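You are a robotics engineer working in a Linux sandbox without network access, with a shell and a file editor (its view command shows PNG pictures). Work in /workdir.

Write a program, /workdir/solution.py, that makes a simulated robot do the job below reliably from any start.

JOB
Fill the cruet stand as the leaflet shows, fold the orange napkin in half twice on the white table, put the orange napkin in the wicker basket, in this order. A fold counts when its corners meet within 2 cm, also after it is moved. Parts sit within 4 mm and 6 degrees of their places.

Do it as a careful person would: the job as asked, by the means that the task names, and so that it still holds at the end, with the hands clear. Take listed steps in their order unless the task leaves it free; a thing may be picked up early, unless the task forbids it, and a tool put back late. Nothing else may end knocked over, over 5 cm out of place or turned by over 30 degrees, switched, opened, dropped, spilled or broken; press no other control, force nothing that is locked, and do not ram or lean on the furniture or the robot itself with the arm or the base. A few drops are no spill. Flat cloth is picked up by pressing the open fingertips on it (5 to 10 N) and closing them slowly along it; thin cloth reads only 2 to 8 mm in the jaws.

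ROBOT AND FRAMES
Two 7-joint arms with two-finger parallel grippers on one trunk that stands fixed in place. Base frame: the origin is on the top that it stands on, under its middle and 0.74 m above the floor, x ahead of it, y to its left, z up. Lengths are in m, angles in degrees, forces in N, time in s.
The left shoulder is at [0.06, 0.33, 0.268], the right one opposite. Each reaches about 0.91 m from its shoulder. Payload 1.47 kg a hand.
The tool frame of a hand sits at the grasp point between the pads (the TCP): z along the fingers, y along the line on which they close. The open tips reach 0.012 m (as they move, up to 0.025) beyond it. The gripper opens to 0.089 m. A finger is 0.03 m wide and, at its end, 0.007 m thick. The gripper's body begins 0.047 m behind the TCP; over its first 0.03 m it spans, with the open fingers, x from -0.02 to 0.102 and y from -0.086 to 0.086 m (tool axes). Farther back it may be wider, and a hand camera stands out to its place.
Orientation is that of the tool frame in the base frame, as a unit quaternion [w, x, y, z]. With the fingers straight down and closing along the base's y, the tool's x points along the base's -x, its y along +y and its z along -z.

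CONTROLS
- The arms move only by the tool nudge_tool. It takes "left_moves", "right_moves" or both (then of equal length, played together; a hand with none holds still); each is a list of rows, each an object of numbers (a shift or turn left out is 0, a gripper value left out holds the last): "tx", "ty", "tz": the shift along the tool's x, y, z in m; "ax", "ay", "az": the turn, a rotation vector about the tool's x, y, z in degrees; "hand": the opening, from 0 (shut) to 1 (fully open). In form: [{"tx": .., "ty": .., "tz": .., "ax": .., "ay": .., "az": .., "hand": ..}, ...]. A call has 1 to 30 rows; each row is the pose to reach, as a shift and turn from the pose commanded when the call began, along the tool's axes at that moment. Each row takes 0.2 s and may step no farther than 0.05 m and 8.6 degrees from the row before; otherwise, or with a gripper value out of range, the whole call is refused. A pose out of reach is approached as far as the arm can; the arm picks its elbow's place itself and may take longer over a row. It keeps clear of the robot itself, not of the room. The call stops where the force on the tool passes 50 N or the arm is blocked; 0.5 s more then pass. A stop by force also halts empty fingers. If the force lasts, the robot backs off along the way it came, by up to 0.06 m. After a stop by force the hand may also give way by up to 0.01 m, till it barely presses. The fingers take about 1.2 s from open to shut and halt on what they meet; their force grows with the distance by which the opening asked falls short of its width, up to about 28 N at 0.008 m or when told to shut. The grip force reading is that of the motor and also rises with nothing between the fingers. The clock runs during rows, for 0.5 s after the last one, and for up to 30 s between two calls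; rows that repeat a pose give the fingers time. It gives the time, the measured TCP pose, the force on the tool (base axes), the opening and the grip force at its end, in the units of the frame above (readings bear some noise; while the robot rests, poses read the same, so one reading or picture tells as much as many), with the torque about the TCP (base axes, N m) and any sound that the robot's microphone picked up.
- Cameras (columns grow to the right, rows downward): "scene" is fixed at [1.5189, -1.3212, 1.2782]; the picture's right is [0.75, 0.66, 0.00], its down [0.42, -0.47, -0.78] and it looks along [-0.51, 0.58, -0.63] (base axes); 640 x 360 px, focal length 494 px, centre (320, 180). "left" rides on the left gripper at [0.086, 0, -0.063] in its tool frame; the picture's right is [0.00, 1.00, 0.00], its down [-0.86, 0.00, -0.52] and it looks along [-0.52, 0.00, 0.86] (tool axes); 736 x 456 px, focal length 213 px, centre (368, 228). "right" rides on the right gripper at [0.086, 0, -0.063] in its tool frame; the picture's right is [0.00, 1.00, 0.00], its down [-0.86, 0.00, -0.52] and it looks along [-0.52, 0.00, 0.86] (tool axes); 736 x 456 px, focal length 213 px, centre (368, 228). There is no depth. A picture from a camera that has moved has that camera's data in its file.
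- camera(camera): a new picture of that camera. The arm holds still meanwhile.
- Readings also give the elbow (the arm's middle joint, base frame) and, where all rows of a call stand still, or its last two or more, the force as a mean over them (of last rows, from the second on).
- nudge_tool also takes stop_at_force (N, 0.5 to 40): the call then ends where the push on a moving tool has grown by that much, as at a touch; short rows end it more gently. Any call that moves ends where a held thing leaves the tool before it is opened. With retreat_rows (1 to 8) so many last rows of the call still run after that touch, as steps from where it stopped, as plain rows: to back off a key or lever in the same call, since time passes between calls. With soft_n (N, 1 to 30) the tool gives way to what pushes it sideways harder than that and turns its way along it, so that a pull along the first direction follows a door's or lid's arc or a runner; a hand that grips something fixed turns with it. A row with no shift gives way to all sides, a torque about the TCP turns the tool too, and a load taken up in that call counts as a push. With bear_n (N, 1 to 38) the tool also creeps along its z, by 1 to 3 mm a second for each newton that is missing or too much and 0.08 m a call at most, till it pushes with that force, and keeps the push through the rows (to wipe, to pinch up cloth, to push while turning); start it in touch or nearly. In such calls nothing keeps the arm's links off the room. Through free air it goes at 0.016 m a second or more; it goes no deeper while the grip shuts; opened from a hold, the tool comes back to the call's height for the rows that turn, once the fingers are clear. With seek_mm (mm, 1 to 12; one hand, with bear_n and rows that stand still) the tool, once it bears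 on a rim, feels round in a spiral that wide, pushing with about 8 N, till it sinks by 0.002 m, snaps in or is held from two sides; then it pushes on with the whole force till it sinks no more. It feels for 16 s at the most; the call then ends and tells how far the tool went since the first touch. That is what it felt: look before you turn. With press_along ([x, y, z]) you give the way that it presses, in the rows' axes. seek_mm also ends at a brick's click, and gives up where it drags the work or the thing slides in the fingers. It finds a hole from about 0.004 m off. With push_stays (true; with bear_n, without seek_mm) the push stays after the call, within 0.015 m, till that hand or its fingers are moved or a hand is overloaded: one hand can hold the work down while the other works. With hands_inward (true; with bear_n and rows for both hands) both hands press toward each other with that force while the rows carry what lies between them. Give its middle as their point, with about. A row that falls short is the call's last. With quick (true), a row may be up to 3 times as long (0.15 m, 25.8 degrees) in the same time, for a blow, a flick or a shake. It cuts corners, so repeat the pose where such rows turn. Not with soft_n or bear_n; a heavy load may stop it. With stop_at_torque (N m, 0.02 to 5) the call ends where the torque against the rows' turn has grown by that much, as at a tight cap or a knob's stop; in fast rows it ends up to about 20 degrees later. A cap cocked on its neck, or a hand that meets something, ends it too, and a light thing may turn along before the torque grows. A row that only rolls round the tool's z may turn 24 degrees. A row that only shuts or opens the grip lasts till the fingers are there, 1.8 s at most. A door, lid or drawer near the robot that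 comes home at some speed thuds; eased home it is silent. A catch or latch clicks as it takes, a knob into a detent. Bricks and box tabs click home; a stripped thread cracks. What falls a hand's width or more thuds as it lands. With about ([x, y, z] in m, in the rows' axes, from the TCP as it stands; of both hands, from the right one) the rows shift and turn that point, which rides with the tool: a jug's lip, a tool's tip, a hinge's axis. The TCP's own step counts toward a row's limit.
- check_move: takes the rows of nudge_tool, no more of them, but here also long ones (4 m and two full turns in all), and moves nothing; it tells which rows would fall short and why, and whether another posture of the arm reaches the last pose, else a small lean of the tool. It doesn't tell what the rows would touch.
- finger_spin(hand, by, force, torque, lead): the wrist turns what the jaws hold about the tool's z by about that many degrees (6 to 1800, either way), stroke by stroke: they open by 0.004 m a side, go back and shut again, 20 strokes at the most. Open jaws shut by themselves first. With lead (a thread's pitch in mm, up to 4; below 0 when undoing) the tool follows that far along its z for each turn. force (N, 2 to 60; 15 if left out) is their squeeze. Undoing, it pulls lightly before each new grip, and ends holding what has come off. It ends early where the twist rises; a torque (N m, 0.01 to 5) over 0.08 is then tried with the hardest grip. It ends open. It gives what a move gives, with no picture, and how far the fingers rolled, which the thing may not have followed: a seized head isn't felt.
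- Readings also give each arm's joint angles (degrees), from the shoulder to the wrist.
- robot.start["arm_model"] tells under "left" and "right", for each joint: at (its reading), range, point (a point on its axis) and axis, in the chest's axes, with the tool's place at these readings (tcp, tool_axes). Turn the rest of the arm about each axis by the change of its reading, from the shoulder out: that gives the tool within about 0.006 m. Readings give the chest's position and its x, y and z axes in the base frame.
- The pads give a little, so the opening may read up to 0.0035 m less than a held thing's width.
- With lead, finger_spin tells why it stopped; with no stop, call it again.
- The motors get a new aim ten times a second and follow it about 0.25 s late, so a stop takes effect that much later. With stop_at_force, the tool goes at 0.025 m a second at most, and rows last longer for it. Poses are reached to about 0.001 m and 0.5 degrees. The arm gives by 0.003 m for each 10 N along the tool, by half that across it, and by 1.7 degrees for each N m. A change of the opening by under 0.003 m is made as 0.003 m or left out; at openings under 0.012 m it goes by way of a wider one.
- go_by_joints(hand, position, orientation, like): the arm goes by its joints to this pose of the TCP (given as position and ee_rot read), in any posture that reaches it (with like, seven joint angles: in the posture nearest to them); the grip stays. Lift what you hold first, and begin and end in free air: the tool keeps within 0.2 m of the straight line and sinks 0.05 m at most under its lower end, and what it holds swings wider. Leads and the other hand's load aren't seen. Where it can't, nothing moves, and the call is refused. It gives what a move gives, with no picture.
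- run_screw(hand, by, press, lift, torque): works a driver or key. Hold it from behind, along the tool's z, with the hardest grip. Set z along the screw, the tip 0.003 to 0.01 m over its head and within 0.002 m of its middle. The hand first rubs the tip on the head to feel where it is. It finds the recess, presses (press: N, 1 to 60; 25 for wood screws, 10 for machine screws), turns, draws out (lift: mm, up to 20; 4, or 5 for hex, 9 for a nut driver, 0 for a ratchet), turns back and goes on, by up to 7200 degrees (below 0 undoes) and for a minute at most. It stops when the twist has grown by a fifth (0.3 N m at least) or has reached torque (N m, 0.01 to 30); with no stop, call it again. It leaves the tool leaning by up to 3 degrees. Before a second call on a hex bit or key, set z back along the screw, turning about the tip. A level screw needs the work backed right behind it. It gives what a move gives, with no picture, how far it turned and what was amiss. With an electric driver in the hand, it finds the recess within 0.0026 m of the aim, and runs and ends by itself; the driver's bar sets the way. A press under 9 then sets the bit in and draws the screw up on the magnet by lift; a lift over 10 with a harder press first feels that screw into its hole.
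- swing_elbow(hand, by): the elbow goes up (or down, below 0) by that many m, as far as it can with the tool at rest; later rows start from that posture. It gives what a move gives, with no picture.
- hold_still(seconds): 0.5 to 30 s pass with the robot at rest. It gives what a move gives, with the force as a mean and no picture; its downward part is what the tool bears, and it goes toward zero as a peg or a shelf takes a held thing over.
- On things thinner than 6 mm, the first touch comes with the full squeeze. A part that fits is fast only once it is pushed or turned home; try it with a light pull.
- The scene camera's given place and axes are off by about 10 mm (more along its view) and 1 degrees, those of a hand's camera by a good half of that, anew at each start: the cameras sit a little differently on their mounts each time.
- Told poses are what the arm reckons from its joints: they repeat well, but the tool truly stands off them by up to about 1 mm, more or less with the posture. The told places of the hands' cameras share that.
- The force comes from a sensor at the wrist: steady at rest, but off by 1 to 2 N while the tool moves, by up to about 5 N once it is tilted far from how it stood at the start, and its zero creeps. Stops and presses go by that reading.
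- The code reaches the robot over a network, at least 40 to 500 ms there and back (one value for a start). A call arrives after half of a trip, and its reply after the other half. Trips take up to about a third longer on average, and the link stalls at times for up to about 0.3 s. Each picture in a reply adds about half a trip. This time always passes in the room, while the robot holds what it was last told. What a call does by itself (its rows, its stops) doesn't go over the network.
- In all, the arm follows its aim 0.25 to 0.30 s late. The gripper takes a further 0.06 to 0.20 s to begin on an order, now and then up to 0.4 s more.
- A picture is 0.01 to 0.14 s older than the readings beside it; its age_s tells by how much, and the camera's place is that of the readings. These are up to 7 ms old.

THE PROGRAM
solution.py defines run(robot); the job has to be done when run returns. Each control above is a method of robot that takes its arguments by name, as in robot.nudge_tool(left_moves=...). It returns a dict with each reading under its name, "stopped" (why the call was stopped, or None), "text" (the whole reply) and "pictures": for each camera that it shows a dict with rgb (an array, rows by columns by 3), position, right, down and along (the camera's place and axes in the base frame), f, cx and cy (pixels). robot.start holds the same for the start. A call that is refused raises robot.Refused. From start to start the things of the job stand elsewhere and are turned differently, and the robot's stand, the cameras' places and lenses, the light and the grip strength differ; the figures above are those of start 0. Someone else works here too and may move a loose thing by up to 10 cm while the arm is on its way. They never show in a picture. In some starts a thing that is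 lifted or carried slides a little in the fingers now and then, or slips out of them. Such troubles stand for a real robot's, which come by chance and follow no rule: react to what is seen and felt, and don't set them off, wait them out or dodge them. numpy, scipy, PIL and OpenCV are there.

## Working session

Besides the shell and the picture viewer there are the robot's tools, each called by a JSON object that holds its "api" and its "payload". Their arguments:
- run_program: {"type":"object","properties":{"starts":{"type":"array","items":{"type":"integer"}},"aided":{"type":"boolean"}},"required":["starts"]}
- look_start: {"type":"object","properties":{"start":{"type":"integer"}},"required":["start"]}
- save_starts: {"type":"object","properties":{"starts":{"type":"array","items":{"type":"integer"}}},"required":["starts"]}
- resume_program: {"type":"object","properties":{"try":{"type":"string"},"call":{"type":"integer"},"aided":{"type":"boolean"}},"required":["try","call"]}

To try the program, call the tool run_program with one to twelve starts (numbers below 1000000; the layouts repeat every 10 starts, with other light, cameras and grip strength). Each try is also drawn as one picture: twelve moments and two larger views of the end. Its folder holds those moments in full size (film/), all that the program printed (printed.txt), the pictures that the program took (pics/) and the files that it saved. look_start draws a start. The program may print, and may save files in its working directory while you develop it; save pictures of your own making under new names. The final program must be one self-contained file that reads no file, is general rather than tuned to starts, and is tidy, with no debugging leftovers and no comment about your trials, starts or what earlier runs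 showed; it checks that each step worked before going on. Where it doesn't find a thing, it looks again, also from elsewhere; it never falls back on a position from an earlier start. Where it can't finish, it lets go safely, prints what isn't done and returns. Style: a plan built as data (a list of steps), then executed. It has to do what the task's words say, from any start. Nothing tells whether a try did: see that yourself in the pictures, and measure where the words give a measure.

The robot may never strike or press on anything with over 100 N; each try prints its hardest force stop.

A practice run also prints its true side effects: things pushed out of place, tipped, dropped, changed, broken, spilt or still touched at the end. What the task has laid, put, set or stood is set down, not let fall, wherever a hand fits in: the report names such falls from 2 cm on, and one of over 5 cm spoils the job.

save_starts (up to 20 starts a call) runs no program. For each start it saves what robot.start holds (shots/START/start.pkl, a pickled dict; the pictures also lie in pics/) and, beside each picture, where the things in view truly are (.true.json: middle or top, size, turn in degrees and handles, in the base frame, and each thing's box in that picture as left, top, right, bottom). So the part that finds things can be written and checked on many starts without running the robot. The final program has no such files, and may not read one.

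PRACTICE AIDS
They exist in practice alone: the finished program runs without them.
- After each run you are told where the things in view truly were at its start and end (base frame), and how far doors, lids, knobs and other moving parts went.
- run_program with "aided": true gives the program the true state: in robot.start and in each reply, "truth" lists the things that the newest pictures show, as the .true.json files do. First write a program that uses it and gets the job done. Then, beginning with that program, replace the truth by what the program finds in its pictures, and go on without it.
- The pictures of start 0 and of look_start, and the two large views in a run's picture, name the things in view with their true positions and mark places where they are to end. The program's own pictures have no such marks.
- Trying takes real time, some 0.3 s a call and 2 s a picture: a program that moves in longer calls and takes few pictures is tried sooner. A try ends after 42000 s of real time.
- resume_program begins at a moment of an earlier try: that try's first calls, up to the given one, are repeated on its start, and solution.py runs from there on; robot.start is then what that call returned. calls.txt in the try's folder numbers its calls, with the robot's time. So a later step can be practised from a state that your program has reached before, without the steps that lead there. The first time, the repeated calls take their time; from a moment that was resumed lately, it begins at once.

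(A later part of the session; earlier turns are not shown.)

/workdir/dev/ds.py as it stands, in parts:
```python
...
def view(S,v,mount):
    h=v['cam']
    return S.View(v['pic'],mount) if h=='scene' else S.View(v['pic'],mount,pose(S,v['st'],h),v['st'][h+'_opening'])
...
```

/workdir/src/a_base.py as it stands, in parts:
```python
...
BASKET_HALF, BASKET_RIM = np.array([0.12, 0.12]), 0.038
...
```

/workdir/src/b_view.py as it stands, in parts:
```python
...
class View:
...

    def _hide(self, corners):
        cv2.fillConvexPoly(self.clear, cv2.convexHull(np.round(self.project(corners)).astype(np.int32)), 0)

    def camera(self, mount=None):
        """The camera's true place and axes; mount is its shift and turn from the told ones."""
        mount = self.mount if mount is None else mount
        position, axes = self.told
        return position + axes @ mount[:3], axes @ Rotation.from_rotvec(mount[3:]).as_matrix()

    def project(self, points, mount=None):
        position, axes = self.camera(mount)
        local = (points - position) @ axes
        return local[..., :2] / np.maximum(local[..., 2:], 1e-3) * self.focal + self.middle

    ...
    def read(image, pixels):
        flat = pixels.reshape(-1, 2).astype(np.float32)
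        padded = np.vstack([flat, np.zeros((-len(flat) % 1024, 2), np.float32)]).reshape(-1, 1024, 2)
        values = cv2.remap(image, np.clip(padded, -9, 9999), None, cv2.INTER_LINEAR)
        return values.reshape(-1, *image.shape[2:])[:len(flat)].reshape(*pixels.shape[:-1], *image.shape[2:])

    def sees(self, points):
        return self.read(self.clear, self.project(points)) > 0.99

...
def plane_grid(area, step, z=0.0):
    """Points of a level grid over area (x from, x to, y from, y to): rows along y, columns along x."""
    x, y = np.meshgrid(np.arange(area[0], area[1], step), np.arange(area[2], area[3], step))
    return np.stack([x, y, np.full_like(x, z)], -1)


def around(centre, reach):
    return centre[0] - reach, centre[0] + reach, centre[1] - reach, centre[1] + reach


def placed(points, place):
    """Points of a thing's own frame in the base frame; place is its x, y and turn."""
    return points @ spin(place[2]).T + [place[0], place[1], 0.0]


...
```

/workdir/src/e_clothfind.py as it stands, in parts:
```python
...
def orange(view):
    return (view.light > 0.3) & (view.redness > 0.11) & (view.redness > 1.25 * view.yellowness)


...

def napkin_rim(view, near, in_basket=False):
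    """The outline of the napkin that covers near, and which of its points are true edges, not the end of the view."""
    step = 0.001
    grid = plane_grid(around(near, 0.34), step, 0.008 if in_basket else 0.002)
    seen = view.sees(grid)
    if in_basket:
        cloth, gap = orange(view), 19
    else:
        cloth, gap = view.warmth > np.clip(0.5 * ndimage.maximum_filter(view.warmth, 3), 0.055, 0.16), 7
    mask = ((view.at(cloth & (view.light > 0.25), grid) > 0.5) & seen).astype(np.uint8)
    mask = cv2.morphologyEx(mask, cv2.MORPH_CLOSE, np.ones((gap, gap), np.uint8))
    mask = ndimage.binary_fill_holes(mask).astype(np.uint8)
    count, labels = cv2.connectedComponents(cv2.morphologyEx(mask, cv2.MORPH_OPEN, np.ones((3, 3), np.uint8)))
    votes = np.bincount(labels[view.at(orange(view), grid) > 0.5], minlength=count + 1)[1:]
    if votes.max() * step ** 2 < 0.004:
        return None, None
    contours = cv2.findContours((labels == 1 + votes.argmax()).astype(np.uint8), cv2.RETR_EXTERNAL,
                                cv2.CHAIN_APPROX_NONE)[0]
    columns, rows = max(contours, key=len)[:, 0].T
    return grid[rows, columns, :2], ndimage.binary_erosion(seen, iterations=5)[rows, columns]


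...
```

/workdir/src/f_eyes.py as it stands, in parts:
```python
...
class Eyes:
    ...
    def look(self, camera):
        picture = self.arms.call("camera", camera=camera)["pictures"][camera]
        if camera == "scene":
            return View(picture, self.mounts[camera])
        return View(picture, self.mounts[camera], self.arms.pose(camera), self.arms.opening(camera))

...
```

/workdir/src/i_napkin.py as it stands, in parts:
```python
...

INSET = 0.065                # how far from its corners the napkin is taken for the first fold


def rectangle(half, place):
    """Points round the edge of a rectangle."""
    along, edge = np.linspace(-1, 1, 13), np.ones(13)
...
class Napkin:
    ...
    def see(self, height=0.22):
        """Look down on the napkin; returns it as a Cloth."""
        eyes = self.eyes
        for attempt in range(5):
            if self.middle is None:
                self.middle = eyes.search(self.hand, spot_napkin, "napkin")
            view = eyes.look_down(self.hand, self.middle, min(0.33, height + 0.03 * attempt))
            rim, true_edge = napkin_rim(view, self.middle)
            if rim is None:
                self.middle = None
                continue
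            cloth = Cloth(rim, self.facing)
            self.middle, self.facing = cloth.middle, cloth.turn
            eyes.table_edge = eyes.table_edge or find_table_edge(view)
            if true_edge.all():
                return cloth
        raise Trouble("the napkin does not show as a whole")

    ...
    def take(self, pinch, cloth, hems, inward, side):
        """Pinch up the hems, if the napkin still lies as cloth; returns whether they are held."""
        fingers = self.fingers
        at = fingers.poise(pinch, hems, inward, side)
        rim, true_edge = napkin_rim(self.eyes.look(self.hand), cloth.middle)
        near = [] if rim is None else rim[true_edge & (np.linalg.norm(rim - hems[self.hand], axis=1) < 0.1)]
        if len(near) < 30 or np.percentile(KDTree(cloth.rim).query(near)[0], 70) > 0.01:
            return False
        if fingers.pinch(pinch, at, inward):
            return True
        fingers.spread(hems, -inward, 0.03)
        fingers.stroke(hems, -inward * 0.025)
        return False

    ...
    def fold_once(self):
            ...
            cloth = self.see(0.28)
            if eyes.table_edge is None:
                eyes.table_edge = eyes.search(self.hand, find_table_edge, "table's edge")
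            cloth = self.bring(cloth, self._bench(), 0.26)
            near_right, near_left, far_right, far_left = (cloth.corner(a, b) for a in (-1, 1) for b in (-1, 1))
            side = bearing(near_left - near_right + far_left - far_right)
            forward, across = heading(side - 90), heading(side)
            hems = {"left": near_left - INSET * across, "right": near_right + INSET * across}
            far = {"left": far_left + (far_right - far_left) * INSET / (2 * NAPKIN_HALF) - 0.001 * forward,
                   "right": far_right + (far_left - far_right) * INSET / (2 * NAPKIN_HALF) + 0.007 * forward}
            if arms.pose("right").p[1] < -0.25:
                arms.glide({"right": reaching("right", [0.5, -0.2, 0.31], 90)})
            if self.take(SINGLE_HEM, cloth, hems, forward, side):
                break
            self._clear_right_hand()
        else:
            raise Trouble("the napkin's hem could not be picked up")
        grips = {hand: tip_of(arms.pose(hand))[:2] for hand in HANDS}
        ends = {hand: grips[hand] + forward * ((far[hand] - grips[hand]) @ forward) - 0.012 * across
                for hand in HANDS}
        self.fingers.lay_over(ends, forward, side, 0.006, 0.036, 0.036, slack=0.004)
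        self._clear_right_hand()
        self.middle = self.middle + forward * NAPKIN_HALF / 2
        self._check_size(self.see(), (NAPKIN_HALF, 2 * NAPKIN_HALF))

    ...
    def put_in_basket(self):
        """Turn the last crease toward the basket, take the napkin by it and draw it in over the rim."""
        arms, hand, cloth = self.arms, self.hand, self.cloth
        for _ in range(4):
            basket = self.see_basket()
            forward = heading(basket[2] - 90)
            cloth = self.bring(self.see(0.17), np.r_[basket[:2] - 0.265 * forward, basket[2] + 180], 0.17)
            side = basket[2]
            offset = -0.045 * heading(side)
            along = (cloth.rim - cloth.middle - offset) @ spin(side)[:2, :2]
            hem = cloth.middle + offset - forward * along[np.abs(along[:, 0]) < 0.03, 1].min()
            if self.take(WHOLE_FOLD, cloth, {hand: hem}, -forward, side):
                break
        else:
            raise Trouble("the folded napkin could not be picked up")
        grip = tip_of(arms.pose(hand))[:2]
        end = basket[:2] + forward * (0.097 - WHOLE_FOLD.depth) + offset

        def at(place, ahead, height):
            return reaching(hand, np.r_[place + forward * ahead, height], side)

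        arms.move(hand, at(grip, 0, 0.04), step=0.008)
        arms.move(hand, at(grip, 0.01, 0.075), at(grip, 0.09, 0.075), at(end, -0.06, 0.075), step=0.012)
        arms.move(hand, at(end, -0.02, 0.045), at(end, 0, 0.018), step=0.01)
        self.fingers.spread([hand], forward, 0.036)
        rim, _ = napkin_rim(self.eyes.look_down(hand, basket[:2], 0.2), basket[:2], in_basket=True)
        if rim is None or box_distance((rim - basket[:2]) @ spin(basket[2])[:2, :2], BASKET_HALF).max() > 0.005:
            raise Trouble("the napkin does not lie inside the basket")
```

```bash
cd /workdir; cat src/f_eyes.py src/j_plan.py dev/hooks2.py dev/keys.py dev/e24.py
```

```text
# ------------------------------------------------------------------ looking

LOOKOUTS = {"left": ((0.55, 0.25), (0.55, 0.5), (0.6, 0.1), (0.42, 0.3)),
            "right": ((0.62, -0.4), (0.6, -0.2), (0.62, -0.55))}


class Eyes:
    """The cameras, and what they have shown of the things that stay on the table."""

    def __init__(self, arms):
        self.arms = arms
        self.mounts = {camera: np.zeros(6) for camera in ("scene", *HANDS)}
        self.stand = self.basket = self.table_edge = None

    def look(self, camera):
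        picture = self.arms.call("camera", camera=camera)["pictures"][camera]
        if camera == "scene":
            return View(picture, self.mounts[camera])
        return View(picture, self.mounts[camera], self.arms.pose(camera), self.arms.opening(camera))

    def look_from(self, hand, tip, side, lean=20):
        """Look with the fingertips at tip and the camera toward side; the lean turns the view straight down."""
        self.arms.rise(hand, min(tip[2], TRAVEL_HEIGHT))
        self.arms.glide({hand: reaching(hand, tip, side, -lean * heading(side))}, FULL_OPENING)
        return self.look(hand)

    def look_down(self, hand, spot, height):
        side = float(np.clip(bearing(np.asarray(spot) - SHOULDER[hand][:2]), -30, 30))
        return self.look_from(hand, [*(spot - 0.04 * heading(side)), height], side)

    def search(self, hand, finder, name):
        """Look from one place after another until finder finds its thing."""
        views = itertools.chain(map(self.look, (hand, "scene")),
                                (self.look_down(hand, np.array(spot), 0.31) for spot in LOOKOUTS[hand]))
        for view in views:
            found = finder(view)
            if found is not None:
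                return found
        raise Trouble(f"the {name} is nowhere to be seen")

    def calibrate(self):
        """Find the stand, and from views of its rings the true mounts of the hands' cameras."""
        arms = self.arms
        arms.follow([{hand: Pose(np.r_[arms.pose(hand).p[:2], 0.36], arms.pose(hand).R) for hand in HANDS}])
        right = arms.pose("right")
        arms.move("right", Pose(np.r_[0.5, right.p[1:]], right.R))
        self.stand = self.search("left", spot_stand, "cruet stand")
        self.park("left")
        self._calibrate("right", [((0, 0), 90, 20), ((0.03, 0), 0, 20), ((0, -0.03), -90, 20)], known=False)
        self._calibrate("left", [((-0.02, 0.12), 90, 0), ((-0.04, 0.15), 0, 0), ((0, 0.15), -90, 20)], known=True)

    def _calibrate(self, hand, stations, known):
        for attempt in range(3):
            self.mounts[hand][:] = 0
            views = [self.look_from(hand, [*(self.stand[:2] + offset), 0.21 + 0.015 * attempt], side, lean)
                     for offset, side, lean in stations]
            place = fit_mount(views, self.stand if known else None)
            if place is not None:
                self.stand = place
                return self.park(hand)
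            self.stand, known = self.search(hand, spot_stand, "cruet stand"), False
        raise Trouble(f"the {hand} camera does not show the stand's rings clearly")

    def park(self, hand):
        y = max(self.stand[1] + 0.42, 0.3) if hand == "left" else min(self.stand[1] - 0.25, -0.3)
        self.arms.rise(hand, TRAVEL_HEIGHT)
        self.arms.glide({hand: reaching(hand, [0.5, y, 0.28], 0)})

    def stand_stays(self, view, seated):
        """Whether the stand shows where it stood; a slight shift is taken note of."""
        place = fit_stand(view, self.stand, seated)
        shift = np.inf if place is None else np.linalg.norm(place[:2] - self.stand[:2])
        if 0.0025 < shift < 0.005:
            self.stand = place
        return shift < 0.005

    def find_stand_again(self, hand, seated):
        """Find the stand by its rings or, once the bottles hide those, by the outer two bottles."""
        def finder(view):
            if len(seated) < 3:
                return spot_stand(view)
            (first, sure), (last, surer) = (find_cruet([view], cruet, self.stand, 0.2, BOARD_TOP)
                                            for cruet in (LEAFLET[0], LEAFLET[2]))
            turn = wrap(bearing(last - first) - 90)
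            middle = (first + last)[:2] / 2 - RINGS[1][0] * heading(turn)
            return np.r_[middle, turn] if min(sure, surer) > SURE else None

        for height in (0.2, 0.22, 0.19, 0.25):
            before = self.stand
            view = self.look_from(hand, [before[0] + 0.04, before[1], height], 0, 10)
            rough = finder(view)
            self.stand = self.search(hand, finder, "cruet stand") if rough is None else rough
            place = fit_stand(view, self.stand, seated)
            if place is not None and np.linalg.norm(place[:2] - before[:2]) < 0.02:
                self.stand = place
                return
        raise Trouble("the stand does not show clearly")


def detour(start, goal, clearance, enough):
    """A place to go by, so that the way from start to goal keeps clear of things; places may hold a turn."""
    share = np.linspace(0, 1, 11)[:, None]
    enough = min(enough, clearance(start), clearance(goal))

    def cost(via):
        room = min(map(clearance, np.vstack([start + (via - start) * share, via + (goal - via) * share])))
        length = np.linalg.norm((via - start)[:2]) + np.linalg.norm((goal - via)[:2])
        return length - 20 * min(room, enough) + 1e-4 * np.linalg.norm(via - (start + goal) / 2)

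    choices = [middle + np.arange(-0.15, 0.16, 0.03) for middle in (start + goal)[:2] / 2]
    choices += [np.linspace(first, last, 3) for first, last in zip(start[2:], goal[2:])]
    return min(map(np.array, itertools.product(*choices)), key=cost)


# ------------------------------------------------------------------ the plan

Step = namedtuple("Step", "what action arguments", defaults=[()])


def make_plan(arms):
    eyes = Eyes(arms)
    cruets, napkin = Cruets(arms, eyes), Napkin(arms, eyes)
    return [Step("find the cruet stand", eyes.calibrate),
            Step("find the cruets", cruets.survey),
            *[Step(f"put the {cruet.name} in its ring", cruets.put_in_stand, (cruet,)) for cruet in LEAFLET],
            Step("fold the napkin in half", napkin.fold_once),
            Step("fold the napkin in half again", napkin.fold_again),
            Step("put the napkin in the basket", napkin.put_in_basket)]


def let_go(arms):
    """Set down whatever the hands still hold, and lift them clear."""
    for hand in HANDS:
        try:
            if arms.state[hand + "_finger_force"] > 8:
                now = arms.pose(hand)
                arms.move(hand, shifted(now, -UP * max(0.0, tip_of(now)[2] - 0.01)), step=0.01, stop_at_force=3)
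                arms.grip([hand], arms.opening(hand) + 0.02)
            arms.rise(hand, TRAVEL_HEIGHT)
        except Trouble as trouble:
            print(f"The {hand} hand could not be taken clear: {trouble}")


def run(robot):
    arms = Arms(robot)
    plan = make_plan(arms)
    for number, step in enumerate(plan):
        try:
            step.action(*step.arguments)
        except Trouble as trouble:
            print(f"Could not {step.what}: {trouble}")
            print("Not done: " + "; ".join(later.what for later in plan[number:]))
            break
    else:
        print("The stand is filled, and the napkin lies folded in the basket.")
    let_go(arms)


# ---- development hooks (never part of the final program)
import pickle, sys, time, json, traceback
LOG=open('log.txt','w',buffering=1)
def log(*a): print(*a,file=LOG)
TRUTH={}; NPIC=[0]; NCALL=[0]; IX=[]; OUT=[]
_SKIP={'_logged','call','follow','move','look','release','<module>','run','wrapped','look_from','<genexpr>','<listcomp>','_run','grip'}
def TAG():
    f=sys._getframe(1); n=[]
    while f and f.f_code.co_name!='run':
        if f.f_code.co_name not in _SKIP: n.append(f.f_code.co_name+(':'+f.f_locals['cruet'].name.split()[0] if f.f_code.co_name=='put_in_stand' else ''))
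        f=f.f_back
    return '/'.join(n[::-1])
_call=Arms.call
def _logged(self,control,**a):
    r=_call(self,control,**a); NCALL[0]+=1
    for t in r.get('truth') or []: TRUTH[t['name']]=t
    if control=='camera':
        p=dict(r['pictures'][a['camera']]); n=f"v{NPIC[0]:03d}"; NPIC[0]+=1
        p['png']=cv2.imencode('.png',p.pop('rgb'))[1]
        pickle.dump({'pic':p,'cam':a['camera'],'tag':TAG(),'truth':r.get('truth'),'mount':EYES[0].mounts[a['camera']].copy() if EYES else None,'st':{k:v for k,v in self.state.items() if k.startswith(('left_','right_','time'))}},open(n+'.pkl','wb'))
        log(NCALL[0],'pic',n,a['camera'],TAG())
    else:
        hs=[h for h in HANDS if h+'_moves' in a or a.get('hand')==h]
        log(NCALL[0],f"{self.state['time_s']:.1f}",TAG(),control[:5] if control[0]!='n' else '',{k:v for k,v in a.items() if 'moves' not in k} or '',*[f"{h[0].upper()}{len(a.get(h+'_moves',[]))} {self.state[h+'_position']} F{self.state[h+'_wrist_force']} M{self.state[h+'_torque']} o{self.state[h+'_opening']} g{self.state[h+'_finger_force']} J{self.state[h+'_joint angles']}" for h in hs],r['stopped'] or '',{k:v for k,v in r.items() if 'sound' in k} or '')
    return r
Arms.call=_logged
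EYES=[]
def after(cls,name):
    def deco(fn):
        old=getattr(cls,name)
        def wrapped(self,*a,**k):
            try: r=old(self,*a,**k)
            except Trouble as e: log('## TROUBLE',name,e); fn(self,e,*a,**k); raise
            fn(self,r,*a,**k); return r
        setattr(cls,name,wrapped)
    return deco
_f=lambda v: '(%d,%d,%d)'%tuple(np.round(1000*v)) if len(v)>2 and abs(v[2])>0.006 else '(%d,%d)'%tuple(np.round(1000*np.asarray(v[:2])))
def say(*a): log('##',*a); OUT.append(' '.join(map(str,a)))
def tr(name): return next((t for n,t in TRUTH.items() if name in n),None)
@after(Eyes,'__init__')
def _(s,r,*a): EYES.append(s)
@after(Eyes,'calibrate')
def _(s,r):
    t=tr('cruet stand'); log('## mounts',{k:(v*1000).round(1).tolist() for k,v in s.mounts.items()},s.stand,t and _f(s.stand[:2]-t['centre'][:2]))
@after(Cruets,'_pick')
def _(s,r,c):
    t=tr(c.name)
    if r is None or isinstance(r,Trouble): say(c.name[:5],'pick:',r)
    elif t: log('## pick',c.name,_f(r.foot[:2]-t['centre'][:2]),round(r.foot[2],3),'lean',side_and_lean(r.grasp.R)[1].round())
@after(Cruets,'_seat')
def _(s,r,c,hold):
    n=NCALL[0]-SEAT[0]
    if n>3: say(c.name[:5],'rim x%d'%((n-3)//5),'' if r is True else r)
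SEAT=[0]
@after(Cruets,'_bring_to_stand')
def _(s,r,c,*a):
    SEAT[0]=NCALL[0]; t=tr('cruet stand')
    if r is not True and r is not np.True_: say(c.name[:5],'carry:',r)
    elif t: log('## stand',_f(s.eyes.stand[:2]-t['centre'][:2]),round(s.eyes.stand[2]-t['yaw']+90,1),'held',_f(np.array(tr(c.name)['centre'][:2])-ring_of(c,s.eyes.stand,0.06)[:2]),tr(c.name)['tilt'])
@after(Cruets,'_set_down')
def _(s,r,c,*a): say(c.name[:5],'setdown')
@after(Eyes,'find_stand_again')
def _(s,r,*a): say('again',r or '',s.stand.round(4))
@after(Cruets,'_leave')
def _(s,r,c):
    if r is not True: say(c.name[:5],'leave:',r)
def own():
    t=tr('orange napkin')
    if not t: return None
    C=np.array(t['own_corners'])
    if not IX: IX.extend(int(np.argmax((C-C.mean(0))[:,:2]@np.array(d))) for d in [(-1,-1),(-1,1),(1,-1),(1,1)])
    return C[IX]
@after(Napkin,'see')
def _(s,r,*a):
    n=own()
    if n is not None and not isinstance(r,Trouble): log('## see',r.middle.round(3),round(r.turn,1),r.size.round(3),[_f(r.corner(x,y)-n[np.argmin(np.linalg.norm(n[:,:2]-r.corner(x,y),axis=1)),:2]) for x in (-1,1) for y in (-1,1)],'edge',s.eyes.table_edge,'own',n.tolist())
@after(Napkin,'_bench')
def _(s,r): log('## bench',r)
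@after(Fingers,'pinch')
def _(s,r,p,at,inward): say('o',*['%.1f'%(1000*s.arms.opening(h)) for h in at(0.03)],'' if r is True else 'BAD')
@after(Napkin,'fold_once')
def _(s,r):
    n=own()
    if n is not None and hasattr(s,'cloth'): say('F1 R',_f((n[0]-n[2])@spin(s.cloth.turn)),'L',_f((n[1]-n[3])@spin(s.cloth.turn)),'|')
def tell(name):
    n=own()
    if n is not None: n=n[[2,0,1,3]]; say(name,*[_f(v-n[0]) for v in n[1:]],'MAX',int(1000*max(np.linalg.norm(a-b) for a in n for b in n)),'z',int(1000*tr('orange napkin')['top_z']),'|')
@after(Napkin,'fold_again')
def _(s,r): tell('F2')
@after(Napkin,'put_in_basket')
def _(s,r): tell('BASKET')
_run=run
def run(robot):
    try: _run(robot)
    except Exception: print(traceback.format_exc()[-900:])
    print(*OUT)
KEYS={0: [1.5189, -1.3212, 1.2782], 1: [0.9404, -0.6714, 1.1221], 2: [1.0626, -0.7783, 1.0618], 3: [1.0503, 0.8657, 1.0641], 4: [1.0118, -0.5262, 1.098], 5: [0.9328, -0.9006, 0.9283], 6: [1.2064, 0.8439, 1.2965], 7: [1.0581, 0.5806, 1.1113], 8: [1.1185, -0.9251, 1.4035], 9: [1.0326, -0.9259, 0.9563], 10: [0.7777, -1.0269, 0.8725], 11: [1.0116, -1.1749, 1.1002], 12: [1.0293, -0.8537, 1.0238], 13: [1.0589, -0.64, 0.9019], 14: [1.2025, -1.4376, 1.182], 15: [1.0995, -0.5753, 1.1729], 16: [0.8624, -0.6647, 1.1892], 17: [0.9785, 0.6123, 1.1249], 18: [0.9003, 0.5086, 1.1704], 19: [1.238, -1.1471, 1.1384], 20: [0.8837, -0.7409, 1.2005], 22: [1.3621, -1.6031, 1.1758], 23: [0.9904, -0.8422, 0.8753], 24: [0.9486, -0.7772, 1.4174], 25: [1.0948, 0.8576, 1.4159], 28: [1.1677, -0.865, 0.888], 29: [0.9213, 0.6717, 1.0359], 32: [1.1149, -0.7694, 1.0281], 38: [1.29, -0.9271, 1.2867], 39: [1.1413, -1.3352, 0.9771]}
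def which(robot):
    p=robot.start['pictures']['scene']['position']
    for k,v in KEYS.items():
        if np.abs(np.array(v)-p).max()<1e-3: return k

# (d, opening, bear, height, drag) for the trial on the table and for the carry
VAR={0:((.065,.08,8,.13,.05),(.12,.0885,8,.13,.0)), 1:((.12,.0885,8,.13,.0),(.065,.08,8,.12,.06)),
     2:((.085,.0885,8,.13,.04),(.105,.0885,12,.13,.03)), 3:((.105,.0885,12,.13,.03),(.085,.0885,8,.12,.05)),
     4:((.065,.065,8,.13,.05),(.085,.0885,12,.12,.05)), 5:((.12,.07,10,.14,.03),(.065,.08,12,.10,.06)),
     6:((.085,.0885,12,.13,.04),(.12,.0885,12,.13,.03)), 7:((.05,.07,8,.13,.06),(.105,.0885,8,.13,.0)),
     8:((.075,.0885,6,.13,.05),(.085,.075,10,.12,.05)), 9:((.105,.0885,8,.13,.0),(.075,.0885,10,.10,.06)),
     12:((.12,.0885,14,.13,.03),(.05,.07,8,.10,.06)), 13:((.075,.0885,10,.10,.05),(.105,.0885,10,.12,.04))}
def ridge(s,hand,V,goal=None):
    d,op,bear,H,drag=V; arms,F=s.arms,s.fingers
    cloth=s.see(0.17); corner,apex=cloth.corner(1,-1),cloth.corner(-1,1); n=own()
    if n is not None: corner=n[:,:2].mean(0)
    E=heading(cloth.turn-45); side=bearing(E); spot=corner-E*d; across=heading(side+90)
    if hand=='right': arms.rise('left',.2); s.eyes.park('left'); arms.glide({"right": reaching("right", [0.55, -0.15, 0.28], side)})
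    P=Pinch(op/2,op/2,0.0,0.0,bear,(-.35,.35),0.7,(0,1),0.0)
    say(V); at=F.poise(P,{hand:spot},across,side)
    def lift(h):
        return {k:shifted(v,UP*0.004) for k,v in at(h).items()}
    F.pinch(P,lift,across); s.eyes.look(hand); tell('pinched')
    def to(p,z,sd=side): return reaching(hand,np.r_[p,z],sd)
    grip=tip_of(arms.pose(hand))[:2]; arms.move(hand,to(grip,.04),step=.008); arms.move(hand,to(grip,H),step=.015)
    s.eyes.look(hand); tell('up %.1f'%(1000*arms.opening(hand)))
    if goal is None: end,E2=grip,E
    else: E2=heading(goal[2]-45); end=goal[:2]+E2*(0.115-d)
    sd=bearing(E2); arms.move(hand,to(end-E2*drag,H,sd),step=.015)
    if goal is not None: s.eyes.look(hand); tell('over')
    arms.move(hand,to(end-E2*drag*.4,.05,sd),to(end,.016,sd),step=.01); s.eyes.look(hand); tell('down')
    arms.settle(hand,bear_n=4); o0=arms.opening(hand)
    rows=[{'tz':finger_reach(o0)-finger_reach(o),'hand':o/FULL_OPENING} for o in np.linspace(.016,op,14)]
    arms.call('nudge_tool',**{hand+'_moves':rows+rows[-1:]*2},bear_n=3)
    arms.rise(hand,.12)
    if goal is not None: s.eyes.look_down(hand,goal[:2],.2)
    else: s.eyes.look(hand)
    tell('BASKET' if goal is not None else 'TABLE')
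def carry(s):
    V=VAR[K[0]]; b=s.see_basket(); LEAST_ARM_RISE['left']=10
    ridge(s,'left',V[0]); ridge(s,'right' if b[1]<-0.07 else 'left',V[1],b)
Napkin.put_in_basket=carry
_put=Cruets.put_in_stand
def put_in_stand(s,cruet):
    try: _put(s,cruet)
    except Trouble as e: say('FAILED',e); let_go(s.arms)
Cruets.put_in_stand=put_in_stand
K=[0]; _run2=run
def run(robot): K[0]=which(robot); _run2(robot)
```

```bash
cd /workdir
python - <<'E'
import re
p='src/e_clothfind.py'; s=open(p).read()
s=s.replace('''def napkin_rim(view, near, in_basket=False):
    """The outline of the napkin that covers near, and which of its points are true edges, not the end of the view."""
    step = 0.001
    grid = plane_grid(around(near, 0.34), step, 0.008 if in_basket else 0.002)
    seen = view.sees(grid)
    if in_basket:
        cloth, gap = orange(view), 19
    else:
        cloth, gap = view.warmth > np.clip(0.5 * ndimage.maximum_filter(view.warmth, 3), 0.055, 0.16), 7
''','''def napkin_rim(view, near, basket=None):
    """The outline of the napkin that covers near, and which of its points are true edges, not the end of the view.

    The napkin lies on the table beside the basket or, if none is given, in it.
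    """
    step = 0.001
    grid = plane_grid(around(near, 0.34), step, 0.008 if basket is None else 0.002)
    seen = view.sees(grid)
    if basket is None:
        cloth, gap = orange(view), 19
    else:
        cloth, gap = view.warmth > np.clip(0.5 * ndimage.maximum_filter(view.warmth, 3), 0.055, 0.16), 7
        box = placed(np.array(list(itertools.product(*np.outer(BASKET_HALF, [-1, 1]), (0, BASKET_RIM)))), basket)
        cloth &= orange(view) | ~view.covered_by(box)
''')
open(p,'w').write(s)
p='src/b_view.py'; s=open(p).read()
s=s.replace('''    def _hide(self, corners):
        cv2.fillConvexPoly(self.clear, cv2.convexHull(np.round(self.project(corners)).astype(np.int32)), 0)
''','''    def _hide(self, corners):
        self.clear[self.covered_by(corners)] = 0

    def covered_by(self, corners):
        """Which pixels the convex body with these corners covers."""
        hull = cv2.convexHull(np.round(np.clip(self.project(corners), -9999, 9999)).astype(np.int32))
        return cv2.fillConvexPoly(np.zeros(self.clear.shape, np.uint8), hull, 1) > 0
''')
open(p,'w').write(s)
p='src/i_napkin.py'; s=open(p).read()
s=s.replace("napkin_rim(view, self.middle)","napkin_rim(view, self.middle, eyes.basket)")
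s=s.replace("napkin_rim(self.eyes.look(self.hand), cloth.middle)","napkin_rim(self.eyes.look(self.hand), cloth.middle, self.eyes.basket)")
s=s.replace(", basket[:2], in_basket=True)",", basket[:2])")
s=s.replace("- 0.001 * forward,","+ BEYOND[0] * forward,").replace("+ 0.007 * forward}","+ BEYOND[1] * forward}").replace("- 0.012 * across","- STAGGER * across")
s=s.replace('''for the first fold

''','''for the first fold
BEYOND = (-0.004, 0.002)     # how far past the far hem the left and the right hand aim
STAGGER = 0.012              # how much of the lower layer is left bare at the end that is folded next

''',1)
open(p,'w').write(s)
E
cat dev/t12.py; cat dev/ds.py | head -60; sed -n 150,185p dev/e23.py; cat dev/mock30.py | head -70
```

```text
from ds import *
S=build('a_base','b_view','c_find','e_clothfind')
ims=[]
for run,pick in (('030_start4',(-5,-1)),('030_start13',None)):
    ix=[(n,t) for n,c,t in index(run) if t.startswith('fold_once')]
    for k in pick or (-2,-1):
        v=load(run,ix[k][0]); V=view(S,v,v['mount']); c=np.array(v['T']['orange napkin']['centre'][:2])
        rim,te=S.napkin_rim(V,c); i=show(V)
        if rim is not None:
            for p,t in zip(V.project(np.c_[rim,np.full(len(rim),.002)]),te): cv2.circle(i,tuple(p.astype(int)),0,(0,255,0) if t else (0,0,255),-1)
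        ims.append(i)
cv2.imwrite('/workdir/view/a.png',mont(ims,2))
import sys,glob,pickle,types; sys.path.insert(0,'/workdir/dev')
import numpy as np, cv2
from mont import mont
def build(*parts):
    m=types.ModuleType('S'); exec(compile(''.join(open(f'/workdir/src/{p}.py').read() for p in parts),'S','exec'),m.__dict__); return m
def load(run,n):
    v=pickle.load(open(f'/workdir/runs/{run}/v{n:03d}.pkl','rb')); p=v['pic']
    if 'png' in p: p['rgb']=cv2.imdecode(p.pop('png'),1)
    v['T']={t['name']:t for t in v['truth'] or []}; return v
def index(run):
    o=[]
    for l in open(f'/workdir/runs/{run}/log.txt'):
        w=l.split()
        if len(w)>3 and w[1]=='pic': o.append((int(w[2][1:]),w[3],' '.join(w[4:])))
    return o
def pose(S,st,h):
    w,x,y,z=st[h+'_ee_rot']; return S.Pose(np.array(st[h+'_position']),S.Rotation.from_quat([x,y,z,w]).as_matrix())
def view(S,v,mount):
    h=v['cam']
    return S.View(v['pic'],mount) if h=='scene' else S.View(v['pic'],mount,pose(S,v['st'],h),v['st'][h+'_opening'])
def start(s): return pickle.load(open(f'/workdir/shots/{s}/start.pkl','rb'))
def start_views(S,s,mounts=None):
    st=start(s); return {c:view(S,{'pic':st['pictures'][c],'cam':c,'st':st},(mounts or {}).get(c,np.zeros(6))) for c in ('left','scene','right')}
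def truth(s):
    import json; d={}
    for c in ['scene','left','right']:
        for t in json.load(open(f'/workdir/shots/{s}/pics/000_{c}.true.json'))['things']: d[t['name']]=t
    return d
def show(V,z=1,flip=True):
    i=np.clip(V.tone*200,0,255).astype(np.uint8)[...,::-1].copy(); return cv2.resize(i,None,fx=z,fy=z,interpolation=cv2.INTER_CUBIC)
        d2,extra,late,aim,bear=V['f2']; got=take('f2',{h:K+W*0.085},D,0.0014,d2,extra,sd,0.008,bear,aim,1,0.005,late); side=((K+W*0.085-(n[2]+n[3])[:2]/2)@heading(sd)+0.003)*heading(sd)
        fold('f2',got,{h:(n[0]+n[1])[:2]/2+side},U,sd,V['s2'],0.025)
        n=pic('f2:done',h); tell('FOLD2',n)
        if np.linalg.norm(n[3]-n[0])>0.04: return
        # carry
        mode,depth,aim,bear,high,along=V['carry']; outl=lambda: np.array(TRUTH['orange napkin']['corners'])[:,:2]; O=outl(); c=O.mean(0); Fb=spin(B['yaw']-90)[:2,:2]; yb=B['yaw']-90
        at=lambda p,z,sd: reach(h,np.r_[p,z],sd)
        if mode=='loop':
            E=heading(yb-90); lead=-U; stage=b-E*0.265; turn=wrap(bearing(E)-bearing(lead)); turn=turn%360; a=-turn/2-10
            tag('c:slide'); slide(c,a,[(p,q+a) for p,q in route(c,0,stage,turn,0.095,ty,B)])
            n=pic('c:slid',h); tell('SLID',n); O=outl(); c=O.mean(0); D=bearing(-E); sd=D-90
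            off=heading(sd)*np.sign((n[0,:2]-c)@heading(sd))*along; hem=c+E*np.sort((O-c)@E)[2:].mean()+off
            mid=take('c',{h:hem},D,0.0005,depth,0,sd,0.0885-depth,bear,aim,0.7)[h]
            A.move(h,at(mid,0.04,sd),step=0.008); end=b+E*(0.097-depth)+off
            A.move(h,at(mid+E*0.01,high,sd),at(mid+E*0.09,high,sd),step=0.012); tell(' rim',pic('c:rim',h))
            A.move(h,at(end-E*0.06,high,sd),step=0.012); tell(' over',pic('c:over',h))
            A.move(h,at(end-E*0.02,0.045,sd),at(end,0.018,sd),step=0.01); spread([h],E,0.036)
        else:
            apex=O[np.argmax(np.linalg.norm(O-n[0,:2],axis=1))]; Hs=yb-100; E=heading(Hs); stage=b+Fb@[0.0,0.172]-E*0.1215; turn=(Hs-bearing(apex-c))%360; a=-turn/2-10
            tag('c:slide'); slide(c,a,[(p,q+a) for p,q in route(c,0,stage,turn,0.095,ty,B)])
            n=pic('c:slid',h); tell('SLID',n); O=outl(); c=O.mean(0); apex=O[np.argmax((O-c)@E)]; Hs=bearing(apex-n[0,:2]); E=heading(Hs)
            if mode=='apex':
                rel=90; op=min(0.0885,depth+0.012); mid=take('c',{h:apex},Hs+180,0.0015,depth,0,Hs+rel,op-depth,bear,aim,0.7)[h]
            else:
                rel=180; mid=take('c',{h:apex-E*depth-heading(Hs+90)*0.04},Hs+90,0.0,0.08425,0,Hs+rel,0.00425,bear,0,0.7,fixed=0)[h]
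            He=yb-135; E2=heading(He); end=b+E2*(0.132-depth); via=b+Fb@[0.04,0.07]; A.move(h,at(mid,0.04,Hs+rel),step=0.008)
            A.move(h,at(mid+E*0.01,0.075,Hs+rel),at((mid+via)/2,high,Hs+rel),at(via,high,(Hs+wrap(He-Hs)*0.6)+rel),step=0.012); tell(' rim',pic('c:rim',h))
            A.move(h,at(end-E2*0.075,high,He+rel),step=0.012); tell(' over',pic('c:over',h))
            A.move(h,at(end-E2*0.025,0.055,He+rel),at(end,0.018,He+rel),step=0.01); pic('c:down',h); sd=He+rel
            if mode=='apex': spread([h],E2,0.036)
            else: A.grip([h],0.05)
        free({h:shifted(A.pose(h),UP*0.04)},{h:at(b+[-0.03,0.03],0.18,sd)},step=0.02); n=pic('c:done',h); tell('BASKET',n)
        print(' outline',*[f((p-b)@Fb) for p in outl()])
    except Trouble as e:
        print('TROUBLE',TAG[0],e); pic('trouble','right','left')
import sys; sys.path.insert(0,'/workdir/dev')
from mock import *
import collide, io, contextlib, importlib, time
os.makedirs('/tmp/mock',exist_ok=True); os.chdir('/tmp/mock')
import solution as S
class M(Mock):
    def __init__(s,k):
        super().__init__(k); s.T={t['name']:t for t in s.start['truth']}; s.W=collide.world(s.T); s.near={}; s.calls=s.pics=0; s.st['time_s']=0
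        ty=s.T['white table']['top'][1]; s.W['leaflet']=collide.cKDTree(collide.box((-.1,.1),(-.21,.21),(0,.265))*[0,1,1]+[0.25,ty-.35,0])
    def nudge_tool(s,left_moves=None,right_moves=None,**kw):
        st0=dict(s.st); n=len(left_moves or right_moves); tag=S.TAG(); s.calls+=1
        for i in sorted(set(list(range(1,n,3))+[n])):
            s.st=dict(st0); r=super().nudge_tool(left_moves and left_moves[:i],right_moves and right_moves[:i],**kw)
            for h in ('left','right'):
                if abs(s.st[h+'_joint angles'][6])>165: s.near[tag+' J7'+h]=int(s.st[h+'_joint angles'][6])
                P=S.Pose(np.array(s.st[h+'_position']),Rot.from_quat(np.roll(s.st[h+'_ee_rot'],-1)).as_matrix())
                if (left_moves if h=='left' else right_moves):
                    k=dict(S.LEAST_ARM_RISE); S.LEAST_ARM_RISE[h]-=4
                    if not S.within_reach(h,P): s.near[tag+' reach'+h]=P.p.round(2).tolist()
                    S.LEAST_ARM_RISE.update(k)
            for name,d in collide.gaps(s.st,s.W).items():
                if d<0.012 and not ('put_in_stand' in tag and name=='r-stand'): key=tag+' '+name; s.near[key]=min(s.near.get(key,99),int(d*1000))
        if '_pick' in tag and (right_moves or [{}])[-1].get('hand')==0: s.st['right_opening']=sys._getframe(4).f_locals.get('kind',None).grasp_width if 'kind' in sys._getframe(4).f_locals else 0.025
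        if 'pinch' in tag and (left_moves or [{}])[-1].get('hand')==0: s.st['left_opening']=s.st['right_opening']=0.004
        return dict(s.st)
    def camera(s,camera): s.pics+=1; return {'pictures':{camera:{'rgb':np.zeros((2,2,3),np.uint8)}}}
def patch(m):
    T=m.T; st=np.r_[T['cruet stand']['centre'][:2],T['cruet stand']['yaw']-90]; B=T['wicker basket inside']
    N={'p':np.r_[T['orange napkin']['centre'][:2],0],'h':np.array([.1715,.1715])}
    S.View=lambda *a: S.namedtuple('V','hide_cruet')(lambda *a:0); S.spot_stand=S.fit_stand=S.fit_mount=lambda *a: st; S.fit_lines=lambda *a,**k:(st,1); S.find_basket=lambda v: np.r_[B['top'][:2],B['yaw']-90]
    S.find_cruet=lambda v,c,centre,reach,floor:(np.r_[centre[:2] if reach<.2 else next(t for n,t in T.items() if c.name in n)['centre'][:2],floor],.3)
    S.spot_napkin=lambda v:N['p'][:2]; S.find_table_edge=lambda v:T['white table']['top'][1]+.595
    def rim(v,near,in_basket=False):
        t=np.linspace(-1,1,150); e=t*0+1; P=np.vstack([np.c_[t,e],np.c_[t,-e],np.c_[e,t],np.c_[-e,t]])*N['h']@S.spin(N['p'][2])[:2,:2].T+(near if in_basket else N['p'][:2]); return P,np.ones(len(P),bool)
    S.napkin_rim=rim
    def slide(s,h,pl): O[0](s,h,pl); N['p']=N['p']+pl[-1]-pl[0]; m.near.setdefault('slides',[]).append(N['p'].round(3).tolist())
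    def lay(s,ends,f,*a,**k): O[1](s,ends,f,*a,**k); N['p'][:2]+=f*.085; N['h']=np.array([.088,.1715 if len(ends)==2 else .088])
    S.Fingers.slide,S.Fingers.lay_over=slide,lay
O=S.Fingers.slide,S.Fingers.lay_over
for k in [int(a) for a in sys.argv[1:]] or range(10):
    m=M(k); patch(m); o=io.StringIO(); S.OUT.clear(); t0=time.time()
    with contextlib.redirect_stdout(o): S.run(m)
    print(k,m.calls,m.pics,int(m.st['time_s']),'%.0fs'%(time.time()-t0),o.getvalue().strip()[:700].replace('The stand is filled, and the napkin lies folded in the basket.\n','OK '),m.near)
```

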